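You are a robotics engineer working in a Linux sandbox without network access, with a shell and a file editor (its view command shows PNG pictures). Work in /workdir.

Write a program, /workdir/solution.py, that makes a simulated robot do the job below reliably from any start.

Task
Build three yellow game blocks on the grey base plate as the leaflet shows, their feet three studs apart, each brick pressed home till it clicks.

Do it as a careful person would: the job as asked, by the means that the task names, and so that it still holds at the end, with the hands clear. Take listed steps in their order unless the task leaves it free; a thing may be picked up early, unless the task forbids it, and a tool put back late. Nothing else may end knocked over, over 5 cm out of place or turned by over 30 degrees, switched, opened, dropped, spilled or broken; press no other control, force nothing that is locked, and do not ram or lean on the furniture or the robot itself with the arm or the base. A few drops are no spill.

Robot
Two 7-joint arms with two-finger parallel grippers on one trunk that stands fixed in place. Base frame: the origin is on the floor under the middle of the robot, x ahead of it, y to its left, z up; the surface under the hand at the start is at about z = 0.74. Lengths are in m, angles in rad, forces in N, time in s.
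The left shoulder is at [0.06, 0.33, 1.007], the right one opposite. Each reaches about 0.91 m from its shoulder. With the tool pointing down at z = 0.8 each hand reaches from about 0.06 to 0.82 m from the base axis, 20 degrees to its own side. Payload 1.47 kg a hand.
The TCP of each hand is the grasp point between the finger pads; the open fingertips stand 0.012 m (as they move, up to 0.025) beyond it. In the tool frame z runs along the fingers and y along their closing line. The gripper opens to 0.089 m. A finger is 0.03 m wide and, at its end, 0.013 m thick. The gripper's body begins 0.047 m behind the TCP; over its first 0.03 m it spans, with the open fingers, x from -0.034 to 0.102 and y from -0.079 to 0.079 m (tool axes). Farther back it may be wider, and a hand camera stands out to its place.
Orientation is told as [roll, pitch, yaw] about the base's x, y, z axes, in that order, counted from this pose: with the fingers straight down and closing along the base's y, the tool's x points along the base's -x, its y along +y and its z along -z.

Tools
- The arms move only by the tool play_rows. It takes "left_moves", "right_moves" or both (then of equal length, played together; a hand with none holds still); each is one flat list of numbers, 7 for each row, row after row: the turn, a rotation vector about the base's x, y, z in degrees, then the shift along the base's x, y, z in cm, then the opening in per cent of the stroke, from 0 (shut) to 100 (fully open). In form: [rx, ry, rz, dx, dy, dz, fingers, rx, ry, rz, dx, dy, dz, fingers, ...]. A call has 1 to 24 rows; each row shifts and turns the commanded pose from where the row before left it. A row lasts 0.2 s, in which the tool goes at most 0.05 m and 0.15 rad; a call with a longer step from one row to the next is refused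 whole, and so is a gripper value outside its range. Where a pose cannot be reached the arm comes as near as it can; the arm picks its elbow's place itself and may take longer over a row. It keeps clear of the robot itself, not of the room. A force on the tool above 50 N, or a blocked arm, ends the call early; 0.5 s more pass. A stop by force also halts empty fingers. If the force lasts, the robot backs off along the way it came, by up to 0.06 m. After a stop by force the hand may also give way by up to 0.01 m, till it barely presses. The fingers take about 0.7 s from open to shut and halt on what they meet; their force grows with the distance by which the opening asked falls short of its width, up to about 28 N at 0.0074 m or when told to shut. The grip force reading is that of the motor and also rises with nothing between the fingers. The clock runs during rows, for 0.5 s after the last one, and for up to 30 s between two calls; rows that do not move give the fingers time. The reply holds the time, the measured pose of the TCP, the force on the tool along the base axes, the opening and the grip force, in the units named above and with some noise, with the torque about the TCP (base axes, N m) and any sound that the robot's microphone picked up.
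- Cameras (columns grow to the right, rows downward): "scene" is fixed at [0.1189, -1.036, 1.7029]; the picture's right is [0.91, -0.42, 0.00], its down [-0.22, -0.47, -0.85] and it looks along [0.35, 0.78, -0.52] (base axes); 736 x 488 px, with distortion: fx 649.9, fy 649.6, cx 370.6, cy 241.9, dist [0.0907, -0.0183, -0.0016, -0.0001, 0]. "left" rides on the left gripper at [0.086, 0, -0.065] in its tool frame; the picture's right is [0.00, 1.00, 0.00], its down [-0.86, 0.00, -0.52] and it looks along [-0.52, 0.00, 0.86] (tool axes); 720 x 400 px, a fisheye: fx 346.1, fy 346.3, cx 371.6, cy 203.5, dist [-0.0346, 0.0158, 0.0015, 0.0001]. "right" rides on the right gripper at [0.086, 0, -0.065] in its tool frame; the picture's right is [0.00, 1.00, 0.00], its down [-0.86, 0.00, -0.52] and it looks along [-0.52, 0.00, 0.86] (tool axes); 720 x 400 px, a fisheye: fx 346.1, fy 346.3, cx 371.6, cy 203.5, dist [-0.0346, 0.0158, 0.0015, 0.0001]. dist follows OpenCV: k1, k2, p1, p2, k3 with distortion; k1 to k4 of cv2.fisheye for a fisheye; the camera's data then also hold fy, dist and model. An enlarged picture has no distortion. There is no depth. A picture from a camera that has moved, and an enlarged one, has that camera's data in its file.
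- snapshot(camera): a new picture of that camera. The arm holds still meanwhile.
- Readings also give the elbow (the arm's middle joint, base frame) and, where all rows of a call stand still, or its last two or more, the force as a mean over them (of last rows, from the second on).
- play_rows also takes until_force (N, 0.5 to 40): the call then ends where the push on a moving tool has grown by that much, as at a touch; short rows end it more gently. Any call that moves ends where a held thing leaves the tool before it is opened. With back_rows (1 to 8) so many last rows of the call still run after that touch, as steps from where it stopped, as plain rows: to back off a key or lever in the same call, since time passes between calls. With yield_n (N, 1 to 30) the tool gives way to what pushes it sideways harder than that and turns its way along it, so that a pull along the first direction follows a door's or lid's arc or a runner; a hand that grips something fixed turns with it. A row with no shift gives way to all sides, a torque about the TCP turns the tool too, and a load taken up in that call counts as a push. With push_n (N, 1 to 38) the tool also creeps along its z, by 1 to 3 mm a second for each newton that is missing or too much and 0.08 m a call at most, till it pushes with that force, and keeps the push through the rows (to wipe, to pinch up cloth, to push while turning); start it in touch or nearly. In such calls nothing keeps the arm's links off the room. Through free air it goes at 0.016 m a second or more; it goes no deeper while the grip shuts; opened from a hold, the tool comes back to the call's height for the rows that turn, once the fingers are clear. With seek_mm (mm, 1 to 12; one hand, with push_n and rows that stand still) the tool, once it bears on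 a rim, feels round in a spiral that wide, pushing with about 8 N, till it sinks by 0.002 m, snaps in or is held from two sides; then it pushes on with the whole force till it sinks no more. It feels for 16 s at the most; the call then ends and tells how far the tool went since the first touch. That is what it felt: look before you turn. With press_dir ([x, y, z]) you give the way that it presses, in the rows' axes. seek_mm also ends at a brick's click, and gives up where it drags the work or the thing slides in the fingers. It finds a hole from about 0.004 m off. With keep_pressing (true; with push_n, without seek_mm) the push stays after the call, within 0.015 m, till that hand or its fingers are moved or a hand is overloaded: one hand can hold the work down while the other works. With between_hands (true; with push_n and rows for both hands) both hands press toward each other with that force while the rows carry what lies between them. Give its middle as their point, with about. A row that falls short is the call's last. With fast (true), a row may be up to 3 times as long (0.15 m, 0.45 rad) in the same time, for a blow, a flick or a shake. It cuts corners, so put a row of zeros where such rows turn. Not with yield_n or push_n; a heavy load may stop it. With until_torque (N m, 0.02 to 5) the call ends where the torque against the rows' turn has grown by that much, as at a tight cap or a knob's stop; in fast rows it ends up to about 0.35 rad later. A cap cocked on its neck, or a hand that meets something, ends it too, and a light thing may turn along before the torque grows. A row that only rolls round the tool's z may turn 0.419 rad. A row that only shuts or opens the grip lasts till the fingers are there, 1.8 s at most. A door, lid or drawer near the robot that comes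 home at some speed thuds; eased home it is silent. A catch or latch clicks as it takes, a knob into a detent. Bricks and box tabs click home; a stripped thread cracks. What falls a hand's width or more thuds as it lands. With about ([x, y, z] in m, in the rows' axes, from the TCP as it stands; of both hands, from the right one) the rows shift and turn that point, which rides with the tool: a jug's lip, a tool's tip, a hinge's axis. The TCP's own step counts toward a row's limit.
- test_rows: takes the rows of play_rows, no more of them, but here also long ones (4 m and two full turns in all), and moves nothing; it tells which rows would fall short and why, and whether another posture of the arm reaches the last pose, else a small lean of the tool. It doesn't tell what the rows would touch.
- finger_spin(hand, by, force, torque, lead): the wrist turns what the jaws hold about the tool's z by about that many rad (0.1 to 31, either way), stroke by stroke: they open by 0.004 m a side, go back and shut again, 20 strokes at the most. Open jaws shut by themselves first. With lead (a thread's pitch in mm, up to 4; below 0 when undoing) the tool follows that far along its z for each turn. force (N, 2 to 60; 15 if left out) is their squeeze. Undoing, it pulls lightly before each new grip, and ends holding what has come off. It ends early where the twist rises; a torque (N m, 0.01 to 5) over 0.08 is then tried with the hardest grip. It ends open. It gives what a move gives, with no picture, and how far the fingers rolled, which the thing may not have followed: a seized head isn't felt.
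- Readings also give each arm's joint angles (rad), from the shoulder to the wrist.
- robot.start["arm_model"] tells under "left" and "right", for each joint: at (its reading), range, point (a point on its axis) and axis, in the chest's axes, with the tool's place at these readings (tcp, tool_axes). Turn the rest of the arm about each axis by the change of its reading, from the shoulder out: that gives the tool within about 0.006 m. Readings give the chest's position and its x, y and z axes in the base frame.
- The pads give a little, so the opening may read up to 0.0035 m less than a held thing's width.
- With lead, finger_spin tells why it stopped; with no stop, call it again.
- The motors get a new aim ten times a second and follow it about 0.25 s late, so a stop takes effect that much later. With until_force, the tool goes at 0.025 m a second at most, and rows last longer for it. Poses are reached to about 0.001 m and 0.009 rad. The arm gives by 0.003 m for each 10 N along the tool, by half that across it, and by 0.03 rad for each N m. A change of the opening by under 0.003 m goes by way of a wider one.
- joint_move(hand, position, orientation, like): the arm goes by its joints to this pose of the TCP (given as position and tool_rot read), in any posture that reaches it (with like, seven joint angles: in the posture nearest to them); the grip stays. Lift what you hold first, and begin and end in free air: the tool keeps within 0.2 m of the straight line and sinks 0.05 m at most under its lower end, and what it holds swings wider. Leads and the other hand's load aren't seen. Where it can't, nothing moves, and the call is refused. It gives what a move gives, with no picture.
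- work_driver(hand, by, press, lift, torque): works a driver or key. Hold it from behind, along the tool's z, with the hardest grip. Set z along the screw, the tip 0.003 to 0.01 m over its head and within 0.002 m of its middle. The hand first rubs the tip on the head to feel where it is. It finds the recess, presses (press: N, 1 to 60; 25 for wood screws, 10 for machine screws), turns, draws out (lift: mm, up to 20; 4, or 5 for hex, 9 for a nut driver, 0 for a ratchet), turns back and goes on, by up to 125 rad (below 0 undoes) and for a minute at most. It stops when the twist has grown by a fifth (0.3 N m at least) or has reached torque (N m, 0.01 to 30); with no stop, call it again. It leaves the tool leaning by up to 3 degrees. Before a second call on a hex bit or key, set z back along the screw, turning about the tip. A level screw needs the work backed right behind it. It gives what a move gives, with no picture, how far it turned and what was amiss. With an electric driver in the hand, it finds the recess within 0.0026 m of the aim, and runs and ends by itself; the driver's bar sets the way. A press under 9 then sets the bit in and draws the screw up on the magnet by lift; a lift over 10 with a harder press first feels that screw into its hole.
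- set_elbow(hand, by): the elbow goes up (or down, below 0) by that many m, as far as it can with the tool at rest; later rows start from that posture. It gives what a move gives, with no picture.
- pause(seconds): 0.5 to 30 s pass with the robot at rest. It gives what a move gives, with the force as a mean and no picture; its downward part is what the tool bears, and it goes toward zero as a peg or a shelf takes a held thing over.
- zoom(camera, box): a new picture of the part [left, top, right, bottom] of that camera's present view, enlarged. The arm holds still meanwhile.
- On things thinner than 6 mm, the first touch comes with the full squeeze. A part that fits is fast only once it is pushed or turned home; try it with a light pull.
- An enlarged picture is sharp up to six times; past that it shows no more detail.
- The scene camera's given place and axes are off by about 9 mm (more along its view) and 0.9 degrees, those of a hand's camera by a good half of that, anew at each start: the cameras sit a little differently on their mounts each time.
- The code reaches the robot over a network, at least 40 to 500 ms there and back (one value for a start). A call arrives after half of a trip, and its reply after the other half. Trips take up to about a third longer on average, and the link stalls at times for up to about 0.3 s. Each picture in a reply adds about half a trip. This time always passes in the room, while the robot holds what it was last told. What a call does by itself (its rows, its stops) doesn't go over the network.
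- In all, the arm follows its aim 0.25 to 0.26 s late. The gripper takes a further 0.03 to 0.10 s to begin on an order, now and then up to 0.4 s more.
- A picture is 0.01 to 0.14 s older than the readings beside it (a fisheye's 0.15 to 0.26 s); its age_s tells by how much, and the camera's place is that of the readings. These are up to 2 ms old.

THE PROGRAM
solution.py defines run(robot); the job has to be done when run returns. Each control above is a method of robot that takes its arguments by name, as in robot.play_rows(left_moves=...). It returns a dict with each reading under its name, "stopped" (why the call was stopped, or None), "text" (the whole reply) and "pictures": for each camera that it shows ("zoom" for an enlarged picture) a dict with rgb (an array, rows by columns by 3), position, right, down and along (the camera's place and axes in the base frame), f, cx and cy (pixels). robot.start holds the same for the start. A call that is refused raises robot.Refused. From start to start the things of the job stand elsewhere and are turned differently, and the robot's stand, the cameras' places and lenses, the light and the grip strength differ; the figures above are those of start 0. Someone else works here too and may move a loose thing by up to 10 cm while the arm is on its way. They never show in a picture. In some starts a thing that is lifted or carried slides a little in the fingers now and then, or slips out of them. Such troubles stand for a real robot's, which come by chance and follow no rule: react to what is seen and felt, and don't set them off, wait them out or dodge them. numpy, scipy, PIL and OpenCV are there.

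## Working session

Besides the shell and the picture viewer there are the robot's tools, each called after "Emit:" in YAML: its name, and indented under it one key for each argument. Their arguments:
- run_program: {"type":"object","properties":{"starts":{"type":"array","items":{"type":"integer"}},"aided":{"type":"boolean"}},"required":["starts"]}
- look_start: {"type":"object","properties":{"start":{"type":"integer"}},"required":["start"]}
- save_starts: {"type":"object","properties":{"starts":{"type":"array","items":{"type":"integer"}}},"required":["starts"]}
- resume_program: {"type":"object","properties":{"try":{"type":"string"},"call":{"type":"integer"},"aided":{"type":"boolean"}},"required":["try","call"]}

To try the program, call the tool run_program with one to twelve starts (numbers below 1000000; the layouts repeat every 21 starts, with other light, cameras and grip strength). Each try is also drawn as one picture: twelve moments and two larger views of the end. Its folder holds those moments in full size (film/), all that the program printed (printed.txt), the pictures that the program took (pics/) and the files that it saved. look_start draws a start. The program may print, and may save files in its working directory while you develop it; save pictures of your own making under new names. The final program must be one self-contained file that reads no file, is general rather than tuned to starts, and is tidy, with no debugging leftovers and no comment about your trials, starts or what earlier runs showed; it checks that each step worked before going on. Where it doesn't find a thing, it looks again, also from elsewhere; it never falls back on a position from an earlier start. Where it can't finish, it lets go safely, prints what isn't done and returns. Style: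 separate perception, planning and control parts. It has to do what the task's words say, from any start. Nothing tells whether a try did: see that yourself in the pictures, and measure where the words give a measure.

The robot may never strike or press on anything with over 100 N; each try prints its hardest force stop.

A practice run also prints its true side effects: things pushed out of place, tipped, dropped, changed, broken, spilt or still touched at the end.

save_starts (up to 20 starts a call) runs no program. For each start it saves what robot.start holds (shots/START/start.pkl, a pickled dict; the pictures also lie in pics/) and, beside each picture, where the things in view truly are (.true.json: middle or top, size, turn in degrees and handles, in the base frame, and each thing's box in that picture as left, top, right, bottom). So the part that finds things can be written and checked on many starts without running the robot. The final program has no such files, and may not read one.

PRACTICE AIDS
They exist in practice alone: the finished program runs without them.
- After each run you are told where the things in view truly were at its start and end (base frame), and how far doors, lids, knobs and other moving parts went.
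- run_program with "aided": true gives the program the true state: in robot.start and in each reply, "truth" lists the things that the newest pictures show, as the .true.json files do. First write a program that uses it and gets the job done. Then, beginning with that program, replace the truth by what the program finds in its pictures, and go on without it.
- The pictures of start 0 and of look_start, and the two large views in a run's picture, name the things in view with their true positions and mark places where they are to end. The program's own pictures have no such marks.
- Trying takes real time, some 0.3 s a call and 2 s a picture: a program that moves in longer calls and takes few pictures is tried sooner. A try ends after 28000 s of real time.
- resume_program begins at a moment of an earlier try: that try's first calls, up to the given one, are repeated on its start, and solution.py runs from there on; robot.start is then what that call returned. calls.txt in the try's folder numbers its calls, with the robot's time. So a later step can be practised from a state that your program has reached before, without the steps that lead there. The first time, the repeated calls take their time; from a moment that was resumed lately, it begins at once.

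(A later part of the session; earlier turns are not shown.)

```bash
cd /workdir; cat dev/f6a_scout.py; cat dev/f3d_scene.py; cat dev/f3c_plate.py
```

```text
class Crew:
    """What all steps of the work share: the arm, the scene, the planners, and getting about."""

    def __init__(self, arm, scene, planner, picker):
        self.arm, self.scene, self.planner, self.picker = arm, scene, planner, picker
        self.kinematics = planner.kinematics

    def travel(self, goal, opening=None, below=None):
        """Go to goal above everything on the table; below is where the hand is to sink to afterwards."""
        arm, hold = self.arm, self.scene.hold
        width = max(arm.width, opening or 0.0)
        legs = self.planner.route(arm.tool, arm.joints, goal, width, below)
        if legs is None:
            dbg('WAY OUT', arm.joints, fmt(goal))  # dbg
            arm.drive(self.planner.way_out(arm.tool, width))
            legs = self.planner.route(arm.tool, arm.joints, goal, width, below)
        if legs is None:
            self.picker.failed.append(goal if below is None else below)
            raise Setback("no way leads to the next pose")
        arm.drive(legs, opening)
        if hold is not None and abs(arm.width - hold.span) > 0.004:
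            raise Setback("the brick has slipped out")


class Scout(Crew):
    """Takes the camera to where it is needed, and keeps the scene up to date."""

    CALIBRATION_VIEWS = np.radians([(-100, -15), (-140, 20), (-180, -15), (-220, 25), (-260, -15), (-280, 15)])
    ROUND_VIEWS = np.radians([(-90, 0), (-180, -15), (-270, 0)])

    calibrated = False
    surveys = 0

    def unfold(self, view):
        """Find the wall, beginning with view, and bring the arm into its posture for the work."""
        arm, kinematics = self.arm, self.kinematics
        corner = BorderFinder([view], NOMINAL_TABLE_Z).corner()
        for shift in ((0.06, -0.06, 0.0), (-0.1, -0.04, 0.04), (0.04, 0.1, -0.04)):
            if corner is None:
                arm.follow([arm.tool, pose(shift) @ arm.tool])
                corner = BorderFinder([arm.look()], NOMINAL_TABLE_Z).corner()
        if corner is None:
            raise Setback("the table's corner is not in sight")
        wall, front = corner
        self.scene.room = Room(wall, front, Border(front.point + (0.38, 0), np.array([-1.0, 0.0])),
                               Border(wall.point - (0, 0.44), np.array([0.0, 1.0])))
        arm.settle_at(kinematics.chain(kinematics.UNFOLDING)[0], kinematics.UNFOLDING)
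        first = self.planner.survey_poses()[0]
        arm.settle_at(first, kinematics.posture(first))

    def take_stock(self):
        """Look over the whole work area, and find the plate and the loose bricks."""
        arm, scene = self.arm, self.scene
        poses = self.planner.survey_poses((0.0, -0.05, 0.04)[self.surveys % 3])
        self.surveys += 1
        views = []
        for tool in sorted(poses, key=lambda T: T[1, 3], reverse=arm.tool[1, 3] > poses[1][1, 3]):
            self.travel(tool, STROKE if scene.hold is None else None)
            views.append(arm.look())
        if not self.calibrated:
            self.note_room(views)
        guess = PlateFinder.search(scene, views)
        if guess is None:
            raise Setback("the plate is not in sight")
        if self.calibrated:
            self.locate_plate(guess)
        else:
            self.calibrate(guess)
            for view in views:
                view.mount = arm.mount
            self.note_room(views)
            self.calibrated = True
        scene.loose = []
        for view in views:
            scene.note_bricks(view)
        dbg('stock', len(scene.loose), 'unsure', sum(not b.sure for b in scene.loose), 'unaccounted', scene.unaccounted(), fmt(scene.plate))  # dbg
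        if scene.unaccounted() > 0:
            scene.loose.append(Brick(scene.plate, sure=False))
        scene.stale = False

    def note_room(self, views):
        room = BorderFinder(views, self.scene.table_z).room()
        if room is None:
            raise Setback("the borders of the work area are not in sight")
        self.scene.room = room

    def calibrate(self, plate):
        """Find how the camera sits on the hand, from pictures of the plate all round."""
        arm, scene = self.arm, self.scene
        sightings, mount, misfit = [], NOMINAL_MOUNT, 0.0
        for yaw, lean in self.CALIBRATION_VIEWS:
            tool = self.planner.viewpoint(plate[:3, 3], yaw, lean, 0.19)
            if tool is None:
                continue
            self.travel(tool)
            view = arm.zoom(plate[:3, 3], 0.09)
            view.mount = mount
            seen = PlateFinder(scene, view).find(plate, calibrated=False)
            if seen is not None:
                sightings.append((view, seen))
                mount, plate, misfit = calibrate(sightings, NOMINAL_TABLE_Z)
        dbg('cal', len(sightings), misfit, fmt(inverse(NOMINAL_MOUNT) @ mount), fmt(plate))  # dbg
        if len(sightings) < 4 or misfit > 0.001:
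            raise Setback("the pictures of the plate do not agree")
        arm.mount, scene.plate, scene.table_z, scene.slack = mount, plate, plate[2, 3], 0.002

    def locate_plate(self, guess):
        """Find the plate from close; what is built on it tells its ends apart."""
        arm, scene = self.arm, self.scene
        guess = guess @ flat_pose(0, 0, 0, np.pi * round(wrap(yaw_of(scene.plate) - yaw_of(guess)) / np.pi))
        for swing in (0.0, 1.2, -2.4):
            tool = self.planner.viewpoint(guess[:3, 3], yaw_of(arm.tool) + swing, 0.25, 0.21)
            if tool is None:
                continue
            self.travel(tool)
            view = arm.zoom(guess[:3, 3], 0.1)
            finder = PlateFinder(scene, view, scene.held_boxes(view, 0.004))
            found = [T for T in map(finder.find, (guess, guess @ flat_pose(0, 0, 0, np.pi))) if T is not None]
            dbg('   located', [round(finder.outline(T).quality(T), 3) for T in found], fmt(guess))  # dbg
            if found:
                scene.plate = max(found, key=lambda T: finder.outline(T).quality(T) + 0.01 * (T is found[0]))
                return
        raise Setback("the plate is not found from close")

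    def note_plate(self, view, boxes=(), wide=False):
        """Follow the plate, which is loose on the table."""
        finder = PlateFinder(self.scene, view, boxes)
        plate = finder.find(self.scene.plate) if wide else finder.follow(self.scene.plate)
        if plate is None:
            raise Setback("the plate is not where it was")
        dbg('   plate q %.2f' % finder.outline(plate).quality(plate), fmt(inverse(self.scene.plate) @ plate), len(finder.outline(plate)))  # dbg
        self.scene.plate = plate

    def plate_hangs(self, start):
        """Whether the plate has come along with the held brick since the tool was at start."""
        scene = self.scene
        view = self.arm.zoom((start @ scene.hold.pose)[:3, 3], 0.07)
        finder = PlateFinder(scene, view, scene.held_boxes(view, 0.003))
        lying = finder.find(scene.plate)
        hanging = finder.near(view.tool @ inverse(start) @ scene.plate, ANYHOW)[1]
        dbg('   hangs? lying', lying is not None and (round(finder.track(lying)[1], 2), fmt(inverse(scene.plate) @ lying)), 'hanging %.2f' % hanging)  # dbg
        if lying is None or finder.track(lying)[1] < hanging:
            return True
        scene.plate = lying
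        return False

    def note_bricks(self, view):
        """Follow the loose bricks; more of them than there can be means that something was moved."""
        before = self.scene.unaccounted()
        self.scene.note_bricks(view)
        if self.scene.unaccounted() < min(0, before):
            raise Setback("a brick has turned up in a new place")

    def look_round(self, point, radius):
        """Enlarged views of point from three sides; if they show the plate, they are levelled by it."""
        arm, scene, views = self.arm, self.scene, []
        backward = arm.joints[6] < 0
        for yaw, lean in self.ROUND_VIEWS[::-1] if backward else self.ROUND_VIEWS:
            tool = self.planner.viewpoint(point, yaw, lean, 0.1 + radius)
            if tool is not None:
                self.travel(tool, STROKE)
                views.append(arm.zoom(point, radius))
        if len(views) < 2:
            raise Setback("a place cannot be seen from two sides")
        if scene.plate_gap(point) < 0.03:
            self.note_plate(views[-1], wide=True)
            outlines = [PlateFinder(scene, view).outline(scene.plate) for view in views]
            plate = fit_pose([outline for outline in outlines if len(outline)], scene.plate, LEVEL)
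            dbg('   level', fmt(inverse(scene.plate) @ plate))  # dbg
            for view in views:
                view.tool = lifted(view.tool, scene.table_z - plate[2, 3])
            scene.plate = lifted(plate, scene.table_z - plate[2, 3])
        return views

    def examine(self, doubt):
        """Replace what is unsure around doubt by the bricks that are there; gives those that lie amiss."""
        scene, point = self.scene, doubt.middle
        radius = 0.1 if apart(doubt.pose, scene.plate) < 0.003 else 0.06
        views = self.look_round(point, radius + 0.01) if scene.unaccounted() > 0 else []
        scene.loose = [brick for brick in scene.loose if brick.sure or apart(brick.pose, doubt.pose) > radius / 2]
        amiss = []
        for brick in StrayFinder(scene, views, point, radius).bricks(scene.unaccounted()):
            dbg('   found', brick.sure, brick.middle * 1000, 'tilt %.0f' % np.degrees(np.arccos(min(1, brick.pose[2, 2]))))  # dbg
            if brick.sure and scene.is_upright(brick):
                brick.pose = flat_pose(*brick.pose[:2, 3], scene.table_z, yaw_of(brick.pose))
            else:
                amiss.append(brick)
            scene.loose.append(brick)
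        return amiss

    def seating_error(self, seat, height=None):
        """How far a brick is off its seat (x, y, z, yaw), or None if it is not seen there.

        The brick is the held one, or else one at that height over the seat.
        """
        scene = self.scene
        view = self.arm.zoom((scene.plate @ seat)[:3, 3], 0.04)
        self.note_plate(view, [BRICK_SHAPE.box(lifted(scene.plate @ seat, 0.001), 0.002, studs=True)])
        guess = view.tool @ scene.hold.pose if height is None else lifted(scene.plate @ seat, height)
        brick, quality = fit_brick(view, flat_pose(*guess[:3, 3], yaw_of(guess)), scene.built_boxes(), 0.0012)
        dbg('   seat q %.2f' % quality, fmt(inverse(scene.plate @ seat) @ brick), 'guess', fmt(inverse(scene.plate @ seat) @ guess))  # dbg
        return flat_error(scene.plate @ seat, brick) if quality > GOOD_FIT else None

    def tower_errors(self):
        """How far the top brick of each block is from its place, as seen from all round."""
        scene = self.scene
        views = self.look_round(scene.plate[:3, 3] + UP * 0.02, 0.1)
        errors = []
        for slot in scene.built[-3:]:
            outlines = [Outline(view, scene.plate @ slot, ONE_BRICK, scene.built_boxes(-0.0002)) for view in views]
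            outlines = [outline for outline in outlines if len(outline)]
            top = fit_pose(outlines, scene.plate @ slot, ANYHOW)
            seen = np.mean([brick_quality(outline, top) for outline in outlines]) > GOOD_FIT
            errors.append(apart(top, scene.plate @ slot) if seen else np.inf)
        return errors


@dataclass(eq=False)
class Brick:
    """A loose brick; it is sure once its edges were matched in a picture."""
    pose: np.ndarray
    sure: bool = True

    @property
    def middle(self):
        return apply(self.pose, UP * BRICK[2] / 2)


@dataclass
class Hold:
    """The brick in the hand."""
    pose: np.ndarray        # in the tool frame
    span: float
    true: bool              # whether the pose is known well enough to build with
    caught: bool            # whether it may be caught on studs


class Scene:
    """What is known of the table: the room, the plate, and where each brick is."""

    def __init__(self):
        self.table_z = NOMINAL_TABLE_Z
        self.slack = 0.006          # how far the camera may misplace things
        self.room = None
        self.plate = None
        self.todo = leaflet_slots()
        self.built = []
        self.loose = []
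        self.hold = None
        self.perched = None         # the seat in which a brick waits to be pressed home
        self.stale = True           # whether things may have moved unseen

    def note_built(self):
        self.built.append(self.todo.pop(0))

    def unaccounted(self):
        """How many of the bricks still needed are not known for sure."""
        return len(self.todo) - sum(brick.sure for brick in self.loose) - (self.hold is not None)

    def parts(self):
        return [(PLATE_SHAPE, np.eye(4)), *((BRICK_SHAPE, slot) for slot in self.built)]

    def built_boxes(self, grow=0.0):
        return [BRICK_SHAPE.box(self.plate @ slot, grow, studs=True) for slot in self.built]

    def loose_boxes(self, grow=0.0, but=None):
        return [BRICK_SHAPE.box(brick.pose, grow, studs=True) for brick in self.loose if brick is not but]

    def held_boxes(self, view, grow):
        return [] if self.hold is None else [BRICK_SHAPE.box(view.tool @ self.hold.pose, grow, studs=True)]

    def plate_gap(self, points):
        """How far points are beside the plate; below zero they are over it."""
        return Box((*-PLATE[:2] / 2, -1), (*PLATE[:2] / 2, 1), self.plate).distance(points)

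    def floor(self, raster):
        """For each cell the height of the table, of the plate, or of what is built on it."""
        floor = np.full(raster.xy.shape[:2], self.table_z, np.float32)
        for box in (PLATE_SHAPE.box(self.plate, studs=True), *self.built_boxes()):
            inside = box.distance(raster.at(box.centre[2])) < -0.001
            floor[inside] = np.maximum(floor[inside], box.centre[2] + box.half[2])
        return floor

    def is_upright(self, brick):
        """Whether a brick stands on the table with its studs up."""
        return brick.pose[2, 2] > 0.997 and abs(brick.pose[2, 3] - self.table_z) < 0.0012

    def brick_near(self, point, reach):
        near = [brick for brick in self.loose if np.linalg.norm(brick.middle - point) < reach]
        return min(near, key=lambda brick: np.linalg.norm(brick.middle - point), default=None)

    def note_bricks(self, view):
        """Bring the loose bricks up to date, as far as the view shows them."""
        finder = BrickFinder(self, view, self.held_boxes(view, 0.005))
        self.loose = [brick for brick in self.loose if not finder.sees_all_of(brick.pose)]
        fresh = []
        for place, quality in sorted(map(finder.refine, finder.guesses()), key=lambda found: -found[1]):
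            beside_plate = self.plate_gap(BRICK_SHAPE.box(place).skin(0.004)).min() > -0.001
            brick = Brick(place, quality > GOOD_FIT and beside_plate)
            other = self.brick_near(brick.middle, 0.015 if brick.sure else 0.028)
            if other is not None:
                if other in fresh or not brick.sure or other.sure:
                    continue
                self.loose.remove(other)
            self.loose.append(brick)
            fresh.append(brick)


class PlateFinder:
    """Finds the plate, with what is built on it, in one view."""

    GOOD = 0.22

    def __init__(self, scene, view, boxes=()):
        self.scene, self.view = scene, view
        self.boxes = boxes

    @staticmethod
    def search(scene, views):
        """The rough pose of the plate anywhere in the views, or None."""
        tops = [TopView(scene, view, step=0.002) for view in views]
        evidence = sum(top.plate_evidence() for top in tops) / np.maximum(1, sum(1 * top.seen for top in tops))
        score, x, y, yaw = best_rectangle(tops[0].raster, evidence.astype(np.float32), PLATE, 0.008,
                                          np.arange(0, np.pi, np.pi / 60))
        return flat_pose(x, y, scene.table_z, yaw) if score > 0.2 else None

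    def outline(self, plate):
        return Outline(self.view, plate, self.scene.parts(), self.boxes)

    def on_the_studs(self, guess, heights):
        """The pose near guess at which the studs match, give or take whole studs."""
        outline = self.outline(guess)
        blur = max(1, round(0.0005 * self.view.scale(guess[:3, 3])))
        sight = (self.view.eye - guess[:3, 3]) / (self.view.eye - guess[:3, 3])[2]
        poses = [best_shift(outline, pose(height * sight) @ guess, PITCH / 2, 0.0008,
                            np.radians(np.arange(-3, 3.1, 0.75)), blur) for height in heights]
        return max(poses, key=lambda T: outline.scores(T, T[None], blur)[0])

    def counted(self, plate):
        """The pose moved by whole studs to where the plate's ends and the bricks on it match too."""
        for _ in range(6):
            outline = self.outline(plate)
            typical = max(self.GOOD, np.percentile(outline.agreement(plate), 60))
            poses = [plate @ pose((u * PITCH, v * PITCH, 0))
                     for u, v in ((0, 0), (1, 0), (-1, 0), (0, 1), (0, -1), (2, 0), (-2, 0))]
            gains = [(outline.agreement(T) - typical / 2) @ self.view.shows(apply(T, outline.points), self.boxes)
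                     for T in poses]
            if max(gains) < gains[0] + 6 * typical:
                break
            plate = poses[np.argmax(gains)]
        return plate

    def track(self, plate, spread=ON_THE_TABLE):
        """The pose fitted to the edges near plate, and how well it fits."""
        outline = self.outline(plate)
        if len(outline) < 100:
            return plate, 0.0
        plate = fit_pose([outline], plate, spread, (4, 3, 2, 2))
        return plate, outline.quality(plate)

    def near(self, plate, spread=ON_THE_TABLE):
        """The same for a plate that may be up to two millimetres off."""
        outline = self.outline(plate)
        return self.track(best_shift(outline, plate, 0.002, 0.0004, [0.0], 2) if len(outline) else plate, spread)

    def follow(self, plate):
        """The pose of the plate after it may have been dragged a little, or None."""
        plate, quality = self.near(plate)
        return plate if quality > 2 * self.GOOD else self.find(plate)

    def find(self, guess, calibrated=True):
        """The pose of the plate within some millimetres of guess, or None."""
        if len(self.outline(guess)) < 100:
            return None
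        spread = ON_THE_TABLE if calibrated else ANYHOW
        plate = self.on_the_studs(guess, [0.0] if calibrated else np.arange(-0.012, 0.013, 0.003))
        plate, quality = self.track(self.counted(self.track(plate, spread)[0]), spread)
        return plate if quality > self.GOOD else None


def calibrate(sightings, table_z):
    """The camera's mount, the table's height, the plate's pose and the largest misfit in metres.

    sightings are views from several sides, each with the plate's pose as fitted freely to it alone.
    """
    grid = np.array([(u, v, PLATE[2]) for u in np.linspace(-0.075, 0.075, 7) for v in (-0.02, 0.02)])
    marks = [grid[view.shows(apply(plate, grid))] for view, plate in sightings]
    pixels = [view.project(apply(plate, points)) for (view, plate), points in zip(sightings, marks)]
    first = sightings[0][1]
    spread = np.array([0.004] * 3 + [0.01] * 3 + [0.02, 0.02, 0.002, 0.1])

    def unpack(x):
        return NOMINAL_MOUNT @ small_pose(x[:6]), flat_pose(*(x[6:] + (*first[:2, 3], table_z, yaw_of(first))))

    def misfits(x):
        mount, plate = unpack(x)
        return np.concatenate([(view.lens.project(apply(inverse(view.tool @ mount) @ plate, points)) - uv).ravel()
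                               / view.scale(plate[:3, 3]) for (view, _), points, uv in zip(sightings, marks, pixels)])

    x = least_squares(lambda v: np.append(misfits(v * spread) / 0.0002, v), np.zeros(10)).x * spread
    mount, plate = unpack(x)
    return mount, plate, np.abs(misfits(x)).max()
```

```bash
cd /workdir; cat dev/f3a_room.py dev/f4b_plan.py dev/f5_ctl.py
```

```text
# ============================================================================================
# Perception: the work area, the plate and the bricks
# ============================================================================================

@dataclass
class Border:
    """A straight border of the work area; inward is its unit normal in the table's plane."""
    point: np.ndarray
    inward: np.ndarray

    def depth(self, points):
        return (np.asarray(points)[..., :2] - self.point) @ self.inward


@dataclass
class Room:
    """The work area lies between the wall, the table's front edge, the leaflet and a parts board."""
    wall: Border
    front: Border
    leaflet: Border
    board: Border

    def depth(self, points):
        return np.min([b.depth(points) for b in (self.wall, self.front, self.leaflet, self.board)], axis=0)

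    def raster(self, step, rim=0.0):
        low = (self.front.point[0] - rim, self.board.point[1] - rim)
        return Raster(low, (self.leaflet.point[0] + 0.03 + rim, self.wall.point[1] + rim), step)


class BorderFinder:
    """Finds the straight lines at which the blue table top ends."""

    def __init__(self, views, table_z):
        self.raster = Raster((0.15, -0.3), (1.15, 0.85), 0.002)
        middle = (np.abs(self.raster.xy - (0.62, 0.25)) < (0.12, 0.18)).all(axis=-1)
        self.tops = []
        for view in views:
            colour = np.dstack([view.log[..., 2] - view.log[..., 0], 0.15 * view.log[..., 1]])
            values, seen = view.unroll(colour, self.raster.at(table_z), view.hidden(slack=0.005))
            if (seen & middle).sum() > 500:
                likeness = values[..., 0] - np.abs(values[..., 1] - np.median(values[seen & middle, 1]))
                self.tops.append(np.where(seen, likeness, np.nan).astype(np.float32))

    def border(self, inward, across, along, askew):
        """The line across which the table's colour begins over most of the stretch along, or None."""
        inward = np.array(inward, float)
        sideways, middle = np.abs(inward[::-1]), np.mean(along)
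        offsets = np.arange(*across, 0.002)[:, None, None] * np.abs(inward) + middle * sideways
        stretch = np.arange(along[0] - middle, along[1] - middle, 0.005)[None, :, None]
        best, best_rise = None, 0.06
        for angle in np.linspace(-askew, askew, 21) if self.tops else ():
            R = turn(UP * angle)[:2, :2]
            line, normal = offsets + stretch * (R @ sideways), R @ inward
            rises = np.concatenate([sum(np.sign(d) * sample(top, self.raster.pixels(line + d * normal)) / 2
                                        for d in (-0.006, -0.002, 0.002, 0.006)) for top in self.tops], axis=1)
            count = np.isfinite(rises).sum(axis=1)
            rise = np.sort(rises, axis=1)[np.arange(len(rises)), count // 4]
            rise = np.where(count > stretch.size // 4, rise, 0)
            if rise.max() > best_rise:
                best, best_rise = Border(offsets[rise.argmax(), 0], normal), rise.max()
        return best

    def corner(self):
        """The wall's side of the table and its front edge, or None."""
        wall = self.border((0, -1), (0.35, 0.8), (0.48, 0.82), 0.06)
        front = wall and self.border((1, 0), (0.2, 0.6), wall.point[1] - np.array([0.45, 0.02]), 0.06)
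        return front and (wall, front)

    def room(self):
        corner = self.corner()
        if corner is None:
            return None
        left, near = corner[0].point[1], corner[1].point[0]
        leaflet = self.border((-1, 0), (near + 0.25, near + 0.6), (left - 0.38, left - 0.06), 0.2)
        board = self.border((0, 1), (left - 0.58, left - 0.3), (near + 0.09, near + 0.35), 0.06)
        return leaflet and board and Room(*corner, leaflet, board)


class Planner:
    """Chooses tool poses and routes that keep the hand off the room and the things on the table."""

    WALL_MARGIN = 0.002
    LEAFLET_MARGIN = 0.007
    LEAFLET_SLOPE = 0.52
    BOARD_HEIGHT = 0.045

    def __init__(self, kinematics, scene):
        self.kinematics = kinematics
        self.scene = scene
        self._skins = {}

    # ---- clearances

    def skin(self, width):
        """Points on the surface of the hand, in the tool frame."""
        key = round(width, 3)
        if key not in self._skins:
            fingers = finger_boxes(key)
            self._skins[key] = np.concatenate([*(box.skin(0.0035) for box in fingers[:2]),
                                               *(box.skin(0.006) for box in fingers[2:4]),
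                                               *(box.skin(0.012) for box in (*fingers[4:], *BODY_BOXES))])
        return self._skins[key]

    def room_gaps(self, points):
        """How far the points stay from the wall and from the leaflet, less the margins."""
        room, height = self.scene.room, points[:, 2] - self.scene.table_z
        return (room.wall.depth(points).min() - self.WALL_MARGIN,
                (room.leaflet.depth(points) + self.LEAFLET_SLOPE * height).min() - self.LEAFLET_MARGIN)

    def obstacles(self, but=None, loose=True):
        scene = self.scene
        boxes = scene.loose_boxes(0.0025, but) if loose else []
        if scene.plate is not None:
            boxes += [PLATE_SHAPE.box(scene.plate, 0.001, studs=True), *scene.built_boxes(0.0008)]
        return boxes

    def is_clear(self, tool, width, obstacles):
        points = apply(tool, self.skin(width))
        height = points[:, 2] - self.scene.table_z
        if height.min() < 0.001 or min(self.room_gaps(points)) < 0:
            return False
        if self.scene.room.board.depth(points[height < self.BOARD_HEIGHT]).min(initial=1) < 0.003:
            return False
        low = points[height < 0.05]
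        if len(low) == 0:
            return True
        first, last = low.min(axis=0), low.max(axis=0)
        for box in obstacles:
            reach = np.abs(box.frame[:3, :3]) @ box.half
            if (box.centre + reach > first).all() and (box.centre - reach < last).all():
                if box.distance(low).min() < 0:
                    return False
        return True

    def arm_is_clear(self, joints):
        middles, radii = self.kinematics.housings(joints)
        return (self.scene.room.wall.depth(middles) > radii).all()

    def reaches(self, tool):
        """Whether the arm reaches the pose with its wrist and elbow clear of the wall."""
        joints = self.kinematics.posture(tool)
        return joints is not None and self.arm_is_clear(joints)

    def travel_level(self):
        """The height that the hand and its load keep above on their way."""
        tops = [box.corners()[:, 2].max() for box in self.obstacles()]
        return max([self.scene.table_z + 0.018, *tops]) + 0.012

    def raised(self, tool, width, least=0.0):
        """The pose straight above tool from which the hand can travel."""
        lowest = apply(tool, self.skin(width))[:, 2].min() - TIP_HEIGHT
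        return lifted(tool, max(least, self.travel_level() - lowest))

    def pushed_clear(self, tool, width, slack=0.0):
        """The pose moved as little as needed to clear the wall and the leaflet, and to travel."""
        room, tool = self.scene.room, self.raised(tool, width)
        for border, gap in zip((room.wall, room.leaflet), self.room_gaps(apply(tool, self.skin(width)))):
            tool[:2, 3] += border.inward * max(0, slack - gap)
        return tool

    # ---- routes

    def open_air(self):
        """A point in the middle of the arm's range, far from everything."""
        return np.array([0.55, self.scene.room.wall.point[1] - 0.3, self.scene.table_z + 0.16])

    def path(self, start, goal, swing, width, detour):
        """Tool poses from start up to the travel level and across to goal, turning by swing on the way.

        detour (0 to 1) draws the path toward the middle of the arm's range and the tool toward upright.
        """
        middle, top = self.open_air(), self.raised(start, width)
        first, last = (rotvec_of(turn(-UP * yaw_of(T)) @ T[:3, :3] @ TOOL_DOWN.T) for T in (start, goal))
        length = apart(top, goal) + 0.1 * (abs(swing) + np.linalg.norm(last - first)) + 0.3 * detour
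        poses = [start, top]
        for s in np.linspace(0, 1, 2 + int(length / 0.02))[1:-1]:
            straight, pull = (1 - s) * top[:3, 3] + s * goal[:3, 3], detour * np.sin(np.pi * s)
            tilt = (1 - pull) * ((1 - s) * first + s * last)
            T = pose(straight + pull * (middle - straight), turn(UP * (yaw_of(start) + s * swing)) @ turn(tilt) @ TOOL_DOWN)
            poses.append(self.pushed_clear(T, width, min(0.04, 0.5 * length * min(s, 1 - s))))
        return [*poses, goal]

    def postures_along(self, poses, joints):
        """The joint angles that the arm takes by itself along the poses, as far as they are safe."""
        postures = [joints]
        for T in poses[1:]:
            joints = self.kinematics.approach(T, joints)
            if joints is None or not self.kinematics.within_limits(joints, 0.1):
                break
            if np.abs(joints - postures[-1]).max() > 0.6:
                break
            if not self.arm_is_clear(joints) and apart(T, poses[0]) > 0.06:
                break
            postures.append(joints)
        return postures

    def route(self, start, joints, goal, width, below=None):
        """The legs of a way to goal, each a list of poses with the posture to take first, or None.

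        The elbow drifts as the hand turns, so it may have to be swung back on the way.
        below is a pose that the hand is to sink to afterwards.
        """
        final = self.kinematics.posture(goal)
        if final is None:
            return None
        short = wrap(yaw_of(goal) - yaw_of(start))
        swings = sorted((short, short - np.copysign(2 * np.pi, short)), key=lambda swing: abs(joints[6] + swing - final[6]))
        for detour, swing in itertools.product((0.0, 0.3, 0.8), swings):
            poses = self.path(start, goal, swing, width, detour)
            whole = poses if below is None else [*poses, below]
            forward = self.postures_along(whole, joints)
            if len(forward) == len(whole) and self.arm_is_clear(forward[-1]):
                if abs(Kinematics.swivel(self.kinematics.chain(forward[-1])[1]) - Kinematics.SWIVEL) < 0.25:
                    return [(None, poses)]
            backward = dict(zip(range(len(poses) - 1, 0, -1), self.postures_along(poses[::-1], final)))
            shared = [k for k in backward if k < len(forward) and np.abs(forward[k] - backward[k]).max() < 1.5]
            if shared:
                k = shared[len(shared) // 2]
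                stop = self.pushed_clear(lifted(poses[k], 0.015), width, 0.025)
                return [(None, [*poses[:k + 1], stop]), (backward[k], [stop, *poses[k:]])]
        return None

    def way_out(self, start, width):
        """The legs of a way from any posture to the usual one in the open air."""
        middle = lifted(tool_pose(self.open_air(), -np.pi), 0.06)
        return [(None, self.path(start, pose(middle[:3, 3], start[:3, :3]), 0.0, width, 0.0)),
                (self.kinematics.posture(middle), [middle, tool_pose(self.open_air(), -np.pi)])]

    def survey_poses(self, shift=0.0):
        """Poses from which the camera looks down on the right, middle and left part of the work area."""
        wall, front = self.scene.room.wall, self.scene.room.front
        return [tool_pose((min(0.58, front.point[0] + 0.2) + shift, wall.point[1] - inside, self.scene.table_z + 0.19),
                          -np.pi / 2, np.radians(20)) for inside in (0.45, 0.29, 0.125)]

    def viewpoint(self, point, yaw, lean, distance=0.16):
        """A pose near the given turn and lean from which the camera sees point, or None."""
        spot = NOMINAL_MOUNT[:3, 3] + distance * np.array([-0.5, 0, 0.866])
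        for swing, more in sorted(itertools.product(np.arange(-1.5, 1.6, 0.5), (0, 0.25, -0.25, 0.5)),
                                  key=lambda c: abs(c[0]) + 1.5 * abs(c[1])):
            R = tool_pose((0, 0, 0), yaw + swing, lean + more)[:3, :3]
            wanted = pose(point - R @ spot, R)
            tool = self.pushed_clear(wanted, STROKE, 0.01)
            if np.hypot(*(tool - wanted)[:2, 3]) < 0.3 * distance and self.reaches(tool):
                return tool
        return None


# ============================================================================================
# Control
# ============================================================================================

class Setback(Exception):
    """A step did not work out; the job looks again and carries on."""


class Arm:
    """The left arm, its gripper and its camera."""

    ROW_SHIFT, ROW_TURN, ROWS_PER_CALL = 0.045, 0.14, 24
    STILL = np.zeros(6)

    def __init__(self, robot):
        self.robot = robot
        self.mount = NOMINAL_MOUNT
        self.lens = Lens(robot.start["pictures"]["left"])
        self.opening = STROKE
        self.bias = np.zeros(3)
        self.clicks = 0
        self._read(robot.start)

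    def _call(self, control, **arguments):
        try:
            self._read(control(**arguments))
        except self.robot.Refused as refusal:
            raise Setback(f"a move was refused: {refusal}") from None

    def _read(self, reply):
        rotation = Rotation.from_euler("xyz", reply["left_tool_rot"]).as_matrix() @ TOOL_DOWN
        self.reading = pose(reply["left_position"], rotation)
        self.joints = np.array(reply["left_joint angles"])
        self.width = reply["left_width"]
        self.grip_force = reply["left_gripper_force"]
        self.force = np.array(reply.get("left_mean force", reply["left_contact_force"]))
        self.stopped = reply["stopped"]
        self.at_rest = False
        self.clicks += any(line.startswith("heard") and "click" in line for line in reply["text"].split("\n"))

    @property
    def tool(self):
        """The tool's pose as the camera's data would give it; the readings are a little off that."""
        return pose(self.bias) @ self.reading

    # ---- pictures

    def look(self):
        """A picture with the camera's whole field."""
        self.wait()
        return self._view(self.robot.snapshot(camera="left")["pictures"]["left"])

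    def zoom(self, point, radius):
        """An enlarged picture of what lies within radius of point, as far as the camera's field allows."""
        self.wait()
        q = apply(inverse(self.tool @ self.mount), point)
        focal, centre, size = self.lens.focal[0], self.lens.centre, self.lens.size
        half = min(focal * np.arctan2(radius, np.linalg.norm(q)), size[1] / 2 - 1)
        middle = np.clip(self.lens.project(q),
                         (centre[0] - 0.8 * focal + half, half), (centre[0] + 0.8 * focal - half, size[1] - half))
        box = [int(v) for v in (*(middle - half), *(middle + half))]
        return self._view(self.robot.zoom(camera="left", box=box)["pictures"]["zoom"])

    def _view(self, picture):
        view = View(picture, self.mount, self.width)
        self.bias = self.bias + 0.3 * (view.tool - self.tool)[:3, 3]
        return view

    # ---- moves

    def play(self, steps, openings=None, **options):
        """Play steps (shift and rotation vector); openings may give each its own opening."""
        openings = [self.opening] * len(steps) if openings is None else openings
        rows = [[*np.degrees(step[3:]), *(100 * step[:3]), min(100, 100 * opening / STROKE)]
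                for step, opening in zip(steps, openings)]
        self.opening = openings[-1]
        for first in range(0, len(rows), self.ROWS_PER_CALL):
            moves = [float(v) for row in rows[first:first + self.ROWS_PER_CALL] for v in row]
            self._call(self.robot.play_rows, left_moves=moves, **options)
            if self.stopped:
                break

    def follow(self, poses, opening=None):
        """Go through the poses at speed, easing in and out; the opening changes once under way."""
        steps = np.array([step_between(A, B) for A, B in zip(poses, poses[1:])])
        effort = np.maximum(np.linalg.norm(steps[:, :3], axis=1) / self.ROW_SHIFT,
                            np.linalg.norm(steps[:, 3:], axis=1) / self.ROW_TURN) + 1e-9
        passed = np.concatenate([[0], np.cumsum(effort)])
        count = int(np.ceil(passed[-1]))
        marks = np.array([0, *(np.arange(count) + 0.5) / count, 1]) * passed[-1]
        stops = []
        for mark in marks:
            k = min(np.searchsorted(passed, mark, side="right") - 1, len(steps) - 1)
            part = steps[k] * (mark - passed[k]) / effort[k]
            stops.append(pose(poses[k][:3, 3] + part[:3], turn(part[3:]) @ poses[k][:3, :3]))
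        rows = [*(step_between(A, B) for A, B in zip(stops, stops[1:])), self.STILL]
        openings = [self.opening if opening is None or k < 3 else opening for k in range(len(rows) + 1)]
        self.play([*rows, self.STILL], openings)
        if self.stopped:
            raise Setback(self.stopped)

    def drive(self, legs, opening=None):
        """Go along the legs of a planned way."""
        for posture, poses in legs:
            if posture is not None:
                self.settle_at(poses[0], posture)
            self.follow(poses, opening)

    def feel_to(self, goal, force):
        """Go slowly to goal; True if a touch of that force ended the move."""
        step = step_between(self.tool, goal)
        count = 1 + int(max(np.linalg.norm(step[:3]) / self.ROW_SHIFT, np.linalg.norm(step[3:]) / self.ROW_TURN))
        self.play([step / count] * count, until_force=force)
        return bool(self.stopped)

    def settle_at(self, goal, posture=None):
        """Go to goal by the joints, which is the arm's finest way, and end near the posture."""
        posture = self.joints if posture is None else posture
        angles = Rotation.from_matrix(goal[:3, :3] @ TOOL_DOWN.T).as_euler("xyz")
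        self._call(self.robot.joint_move, hand="left", position=(goal[:3, 3] - self.bias).tolist(),
                   orientation=angles.tolist(), like=posture.tolist())
        if self.stopped:
            raise Setback(self.stopped)

    def nudge(self, steps):
        """A short move in touch with the work; rows that may yield are followed more exactly."""
        self.play([*steps, *[self.STILL] * 3], yield_n=30)
        if self.stopped:
            raise Setback(self.stopped)

    def wipe(self, shift, force):
        """Move along the table, pressing straight down with force."""
        count = 1 + int(np.linalg.norm(shift) / 0.005)
        self.play([self.STILL] * 3 + [pose_step(shift / count)] * count, push_n=force, press_dir=[0, 0, -1])

    def set_opening(self, opening):
        self.play([self.STILL], [opening])

    def wait(self):
        """Let the arm come to rest, if it has moved."""
        if not self.at_rest:
            self._call(self.robot.pause, seconds=0.5)
            self.at_rest = True


def park_right_arm(robot):
    """Take the right hand out of the left one's way."""
    shift = np.array([0.40, -0.38, 1.05]) - robot.start["right_position"]
    count = 1 + int(np.linalg.norm(shift) / 0.04)
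    robot.play_rows(right_moves=[0, 0, 0, *(float(v) for v in 100 * shift / count), 100] * count)
```

```bash
cd /workdir; ls; ls tries 2>/dev/null | tail; cat dev/calls.py; cat dev/moves.py; cat dev/x_stress.py; cat dev/x_lib.py; cat dev/x_dbg.py; cat dev/buildx.sh dev/build.sh
```

```text
dev
pics
runs
shots
solution.py
start0
import pickle,sys,numpy as np
np.set_printoptions(precision=2,suppress=True,linewidth=170)
log=pickle.load(open(f'/workdir/runs/{sys.argv[1]}/log.pkl','rb')); a,b=int(sys.argv[2]),int(sys.argv[3])
known=('t:','chest','right_','left_')
ref=None
for i,(n,k,r) in enumerate(log):
    if not a<=i<=b: continue
    if 'left_position' in r:
        p=np.array(r['left_position'])*1000; ref=p if ref is None else ref
        what=''
        if n=='joint_move': what='goal %s %s'%(np.array(k['position'])*1000-ref,np.degrees(k['orientation']))
        if n=='play_rows' and 'left_moves' in k:
            m=np.array(k['left_moves']).reshape(-1,7); what='%d rows %s g%d %s'%(len(m),m[:,3:6].sum(0)*10,m[-1,6],{x:y for x,y in k.items() if x!='left_moves'})
        print(i,n[:5],p-ref,np.degrees(r['left_tool_rot']),'F',np.array(r.get('left_mean force',r['left_contact_force'])),'w',r['left_width'],what,[l for l in r['text'].split('\n') if not l.startswith(known)] or '')
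    else:
        for c,p in r['pictures'].items(): print(i,n,np.array(p['position'])*1000)
import pickle,sys,numpy as np,glob
# list the moments at which things not near the hand changed place (aided runs)
for d in sorted(glob.glob('/workdir/runs/%s*'%sys.argv[1])):
    log=pickle.load(open(d+'/log.pkl','rb')); seen={}
    t=0
    for i,(n,k,r) in enumerate(log):
        t=r.get('t',t)
        if not r.get('pictures') or not r.get('truth'): continue
        if len(sys.argv)>2:
            p=np.array(list(map(float,sys.argv[2:4])))
            for th in r['truth']:
                c=tuple(np.round(th['centre'],3))
                if np.linalg.norm(np.array(c[:2])-p)<0.11 and c[1]<0.03: seen.setdefault(c,[]).append(i)
    for c,v in seen.items(): print(c,v[0],v[-1])

def stress(job, drops=7):
    arm, sc = job.arm, job.scene
    rng = np.random.default_rng(int(abs(job.robot.start['left_position'][0]) * 1e4) + SEED)
    plan = sorted(rng.choice(np.arange(1, 15), drops)); follow = arm.follow; settle = arm.settle_at
    def slip(what):
        dbg('TEST drop', what, fmt(inverse(sc.plate) @ arm.tool @ sc.hold.pose)); plan.pop(0)
        arm.set_opening(0.04); arm.set_opening(0.0); raise Setback('TEST dropped')
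    def due(): return plan and plan[0] <= len(sc.built) and sc.hold is not None and sc.hold.true
    def hook(poses, opening=None):
        if due() and len(poses) > 3 and sc.plate_gap(poses[-1][:3, 3]) < 0:
            goal = poses[-1]; kind = rng.integers(3)
            if kind == 0: follow(poses[:max(2, int(len(poses) * rng.uniform(0.3, 1.0)))], opening)
            elif kind == 1: follow([*poses, pose((*rng.normal(0, 0.01, 2), 0)) @ goal @ flat_pose(0, 0, 0, rng.normal(0, 0.4))], opening)
            else: follow(poses, opening)
            slip(kind)
        follow(poses, opening)
    arm.follow = hook
    job.run(); tell(job)
SEED = 0
def SCRIPT(job): stress(job)
SETBACKS, STEPS = 20, 200

def which(job, table):
    p = np.array(job.robot.start['left_position'] + job.robot.start['right_position'])
    return min(table, key=lambda k: np.abs(np.array(k) - p).sum())
def until(job, cond, n=60):
    for _ in range(n):
        if cond(): return True
        try: job.step()
        except Setback as e: print('Setback', e); job.scene.stale = True
    return False
def tell(job, what=''):
    T = job.robot.truth or []
    dbg('TRUTH', what, [(t['name'][:4], np.round(np.array(t['centre']) * 1000).astype(int).tolist(), round(t.get('yaw', 0))) for t in T if 'plate' in t['name'] or t['centre'][2] > 0.7465])
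def begin(job):
    park_right_arm(job.robot); until(job, lambda: job.scout.calibrated and not job.scene.stale)

np.set_printoptions(precision=2, suppress=True, linewidth=170)
def fmt(T): return str(T[:3, 3] * 1000) + str(np.degrees(rotvec_of(T)) if T[2, 2] > 0 else np.degrees([yaw_of(T), np.arcsin(T[2, 0])]))
_R = []
def dbg(*a):
    open('dbg.txt', 'a').write(' '.join(['%d/%d %.0fs' % (len(_R[0].log) - 1, sum(len(r['pictures']) for _, _, r in _R[0].log[1:]), _R[0].t)] + [str(x) for x in a]) + '\n') if _R else _print(*a)
_print = print
def print(*a, **k):
    if _R: dbg('##', *a)
    if 'clicked home' not in str(a[0]) and 'Setback' not in str(a[0]): _print(*a, **k)
LIMIT, SETBACKS, STEPS, STATE, SCRIPT = 15, 10, 130, None, None
def get_state(job, start):
    sc = job.scene; r = sc.room; p = dict(start['pictures']['left']); p['rgb'] = p['rgb'].shape if hasattr(p['rgb'], 'shape') else p['rgb']
    return dict(mount=job.arm.mount, table_z=sc.table_z, room=[(b.point, b.inward) for b in (r.wall, r.front, r.leaflet, r.board)], plate=sc.plate, built=list(sc.built),
                loose=[(b.pose, b.sure) for b in sc.loose], hold=sc.hold and (sc.hold.pose, sc.hold.span, sc.hold.true, sc.hold.caught), perched=sc.perched, opening=job.arm.opening, bias=job.arm.bias,
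                start={k: start[k] for k in ('arm_model', 'chest position', 'chest axes')}, pic=p, stale=sc.stale, failed=list(job.picker.failed), tool=job.arm.tool, joints=job.arm.joints)
def make_job(robot, st):
    if st is None: return Job(robot)
    robot.start = {**robot.start, **st['start'], 'pictures': {'left': {**st['pic'], 'rgb': np.zeros(st['pic']['rgb'], np.uint8)}}}
    job = Job(robot); sc = job.scene; job.arm.mount = st['mount']; sc.table_z = st['table_z']; sc.room = Room(*(Border(*b) for b in st['room'])); sc.plate = st['plate']; sc.built = list(st['built']); sc.todo = sc.todo[len(sc.built):]
    sc.loose = [Brick(*b) for b in st['loose']]; sc.hold = st['hold'] and Hold(*st['hold']); sc.perched = st['perched']; job.arm.opening = st['opening']; job.arm.bias = st['bias']
    sc.slack = 0.002; job.scout.calibrated = True; sc.stale = st.get('stale', False); job.picker.failed = list(st.get('failed', []))
    return job
class _Done(Exception): pass
def run(robot):
    import base64, zlib, traceback
    robot = _Rec(robot); _R.append(robot); states = {}
    st = STATE and _pk.loads(zlib.decompress(base64.b64decode(STATE)))
    try:
        job = make_job(robot, st); job.MOST_SETBACKS = SETBACKS; job.MOST_STEPS = STEPS; step = job.step; job.limit = LIMIT
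        def hook():
            if job.scout.calibrated: states[len(robot.log) - 1] = get_state(job, robot.start)
            if len(job.scene.built) >= job.limit: raise _Done()
            return step()
        job.step = hook
        SCRIPT(job) if SCRIPT else job.run() if st is None else (job.build(), job.finish())
    except _Done: print('limit')
    except Exception: dbg(traceback.format_exc()); print('CRASH', traceback.format_exc()[-300:])
    finally: robot.dump(); _pk.dump((st, states), open('states.pkl', 'wb'))
#!/bin/bash
cd /workdir; cat dev/f[0-9]*.py dev/harness.py "$@" > solution.py
#!/bin/bash
cd /workdir; cat dev/f[0-9]*.py | grep -v '# dbg$' > solution.py
```

```bash
cd /workdir; ls runs | tail -12; python3 dev/calls.py 030_start14 318 350 | cut -c1-200; grep -n "^3[0-6][0-9]/" runs/030_start14/dbg.txt | cut -c1-220 | head -30; python3 dev/moves.py 030_start14 0.43 -0.03
```

```text
028_start21
028_start22
028_start25
028_start27
028_start28
028_start33
029_start3
029_start7
030_start1
030_start14
030_start5
030_start9
318 pause [0. 0. 0.] [  0.   -15.13  22.29] F [-0.05 -0.01 -0.08] w 0.0155  ['stops so far: 1, the hardest at 50 N']
319 play_ [ 3.  -4.1 46.4] [ 0.11 19.02 42.57] F [-0.3  -0.11  0.07] w 0.0155 9 rows [ 2.32 -3.4  46.22] g0 {} ["left joints allow a turn about the tool's z of: [0.698, -5.76]", 'stops so far: 1, the 
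320 joint [ 2.4 -2.8 46. ] [ 0.   19.19 42.8 ] F [ 0.1 -1.   0. ] w 0.0155 goal [ 2.32 -3.4  46.22] [ 0.   19.02 42.74] ['stops so far: 1, the hardest at 50 N']
321 play_ [ 5.5 -7.5 32.3] [-0.11 60.1  67.27] F [-0.28 -0.39 -0.3 ] w 0.0155 10 rows [  2.79  -4.08 -14.04] g0 {} ["left joints allow a turn about the tool's z of: [0.349, -5.585]", 'stops so far: 1,
322 pause [ 5.5 -7.5 32.4] [-0.11 59.99 67.32] F [-0.15  0.16 -0.28] w 0.0155  ['stops so far: 1, the hardest at 50 N']
323 zoom [510.1 106.6 909.3]
324 play_ [ 4.8 -7.1 -3.5] [-0.11 59.99 67.32] F [ 0.3 -0.6 -0.4] w 0.0155 1 rows [ -0.41   0.14 -35.69] g0 {'until_force': 2} ["left joints allow a turn about the tool's z of: [0.349, -5.76]", 'stops
325 play_ [ 4.9 -7.  -3.9] [-0.11 60.1  66.81] F [0.23 0.16 0.03] w 0.0271 1 rows [0. 0. 0.] g30 {} ["left joints allow a turn about the tool's z of: [0.349, -5.76]", 'stops so far: 1, the hardest at 
326 play_ [ -3.8 -27.2  57.7] [-0.4  -0.29 90.47] F [-0.02  0.14 -0.05] w 0.0888 12 rows [ -8.58 -20.01  60.88] g100 {} ["left joints allow a turn about the tool's z of: [1.745, -4.887]", 'stops so fa
327 pause [ -3.9 -27.2  57.7] [-0.4  -0.23 90.47] F [-0.22  0.09  0.07] w 0.0888  ['stops so far: 1, the hardest at 50 N']
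328 zoom [496.1 -11.3 892.2]
329 play_ [  4.6 -28.2  70.9] [ -0.11  -6.82 130.98] F [-0.33 -0.06 -0.01] w 0.0888 9 rows [ 9.22 -0.52 13.51] g100 {} ["left joints allow a turn about the tool's z of: [2.443, -4.014]", 'stops so far
330 joint [  5.2 -27.5  70.8] [ -0.4   -6.99 131.09] F [ 0.2  0.3 -0.2] w 0.0888 goal [  5.32 -27.72  71.21] [ -0.22  -6.94 131.18] ['stops so far: 1, the hardest at 50 N']
331 play_ [ 16.5 -28.1  53.8] [  0.   -15.13 179.91] F [-0.32 -0.28  0.15] w 0.0888 10 rows [ 11.06  -0.63 -16.78] g100 {} ["left joints allow a turn about the tool's z of: [3.316, -3.142]", 'stops so
332 pause [ 16.5 -28.1  53.8] [  0.   -15.13 179.91] F [ 0.25 -0.17 -0.07] w 0.0888  ['stops so far: 1, the hardest at 50 N']
333 zoom [616.1  74.1 863.8]
334 play_ [ -3.6 -29.5  57.5] [  0.23   0.11 -89.9 ] F [-0.32 -0.14  0.11] w 0.0888 15 rows [-20.14  -1.58   3.13] g100 {} ["left joints allow a turn about the tool's z of: [5.061, -1.745]", 'stops so
335 pause [ -3.6 -29.6  57.5] [  0.23   0.11 -89.9 ] F [0.04 0.13 0.  ] w 0.0888  ['stops so far: 1, the hardest at 50 N']
336 zoom [495.6 159.2 892.1]
337 play_ [ -3.8 -27.9  44. ] [   0.    -15.07 -112.82] F [-0.09 -0.38  0.01] w 0.0254 7 rows [ -0.18   2.02 -13.96] g29 {} ["left joints allow a turn about the tool's z of: [4.189, -2.269]", 'stops s
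338 play_ [ -8.4 -38.2   2.2] [   0.    -14.95 -112.82] F [0.1 0.  0.4] w 0.0254 1 rows [ -4.5  -10.42 -40.92] g29 {'until_force': 4} ["left joints allow a turn about the tool's z of: [4.189, -2.269]"
339 joint [ -8.  -37.9  -0.1] [   0.    -14.95 -112.82] F [-0.2 -0.5 -0.4] w 0.0254 goal [ -8.3  -38.32   0.08] [   0.   -15.  -112.8] ['stops so far: 1, the hardest at 50 N']
340 play_ [ -8.2 -38.2   0. ] [   0.    -14.95 -112.82] F [-0.22 -0.28  0.13] w 0.0154 1 rows [0. 0. 0.] g0 {} ["left joints allow a turn about the tool's z of: [4.189, -2.269]", 'stops so far: 1, the
341 pause [ -8.2 -38.2   0. ] [   0.    -14.95 -112.82] F [ 0.01  0.01 -0.19] w 0.0154  ['stops so far: 1, the hardest at 50 N']
342 play_ [ 4.9 -6.5 68. ] [   0.      4.53 -150.52] F [ 0.02  0.31 -0.14] w 0.0154 10 rows [12.68 31.07 68.75] g0 {} ["left joints allow a turn about the tool's z of: [4.014, -2.793]", 'stops so far:
343 joint [ 4.5 -7.3 69. ] [   0.06    4.7  -150.4 ] F [ 0.4 -0.5  0.6] w 0.0154 goal [ 4.48 -7.13 68.75] [   0.      4.64 -150.62] ['stops so far: 1, the hardest at 50 N']
344 play_ [-11.7  -7.5  32.5] [  0.11  60.1  112.53] F [-0.43 -0.08  0.21] w 0.0154 18 rows [-16.68  -0.28 -36.54] g0 {} ["left joints allow a turn about the tool's z of: [1.396, -5.585]", 'stops so f
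345 pause [-11.8  -7.6  32.5] [  0.17  60.1  112.53] F [ 0.05 -0.1   0.26] w 0.0154  ['stops so far: 1, the hardest at 50 N']
346 zoom [483.1 107.  909.3]
347 play_ [-12.3  -7.1  -3.9] [  0.17  60.1  112.53] F [0.1 0.4 0.6] w 0.0154 1 rows [ -0.46   0.22 -35.74] g0 {'until_force': 2} ["left joints allow a turn about the tool's z of: [1.222, -5.76]", 'st
348 play_ [-12.4  -7.   -3.9] [  0.17  60.1  112.01] F [-0.29  0.18  0.07] w 0.0271 1 rows [0. 0. 0.] g30 {} ["left joints allow a turn about the tool's z of: [1.222, -5.76]", 'stops so far: 1, the ha
349 play_ [ -4.5 -27.1  57.8] [-0.4  -0.23 90.13] F [-0.03  0.03  0.45] w 0.0885 12 rows [  8.72 -20.13  60.93] g100 {} ["left joints allow a turn about the tool's z of: [1.745, -4.887]", 'stops so fa
350 pause [ -4.6 -27.1  57.7] [-0.4  -0.11 90.13] F [-0.19 -0.11 -0.06] w 0.0885  ['stops so far: 1, the hardest at 50 N']
110:313/65 457s    plate q 0.68 [0.27 0.   0.  ][0.   0.   0.03] 1222
111:313/65 457s    level [-0.18  0.02  0.2 ][ 0.    0.   -0.04]
112:313/65 457s    found True [499.29 101.81 746.35] tilt 179
113:313/65 457s    resolve inf [ -7.66 113.66   8.4   18.7 ]
114:313/65 457s move [499.91 102.06 769.68][ 22.24 -15.  ] 0.016 0.026 1.48
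115:318/65 468s    gripped 0.0155 27.6 [-0.05 -0.01 -0.08]
116:318/65 468s put down [496.    74.   739.55][ 0.    0.   67.29] False tool [504.77  94.94 767.1 ][67.29 60.  ]
117:336/69 497s    found True [491.58  64.75 746.62] tilt 178
118:336/69 497s    resolve inf [  2.39 150.22   8.66  63.67]
119:336/69 497s move [491.32  64.13 769.96][-112.8  -15. ] 0.016 0.026 1.46
120:341/69 508s    gripped 0.0154 27.8 [ 0.01  0.01 -0.19]
121:341/69 508s put down [496.    74.   739.55][  0.     0.   -67.82] False tool [487.42  95.04 767.1 ][112.18  60.  ]
122:359/73 538s    found True [501.59  51.54 746.23] tilt 179
123:359/73 538s    resolve inf [ -6.94 164.05   8.28 -73.64]
124:359/73 538s move [501.82  50.91 769.66][-70.09 -15.  ] 0.016 0.026 1.48
125:364/73 549s    gripped 0.0161 27.8 [ 0.18  0.24 -0.05]
126:364/73 549s put down [506.    74.   739.55][  -0.     -0.   -115.07] False tool [515.67  94.66 767.1 ][64.93 60.  ]
(np.float64(0.432), np.float64(0.016), np.float64(0.746)) 0 336
(np.float64(0.428), np.float64(-0.074), np.float64(0.746)) 346 2212
```

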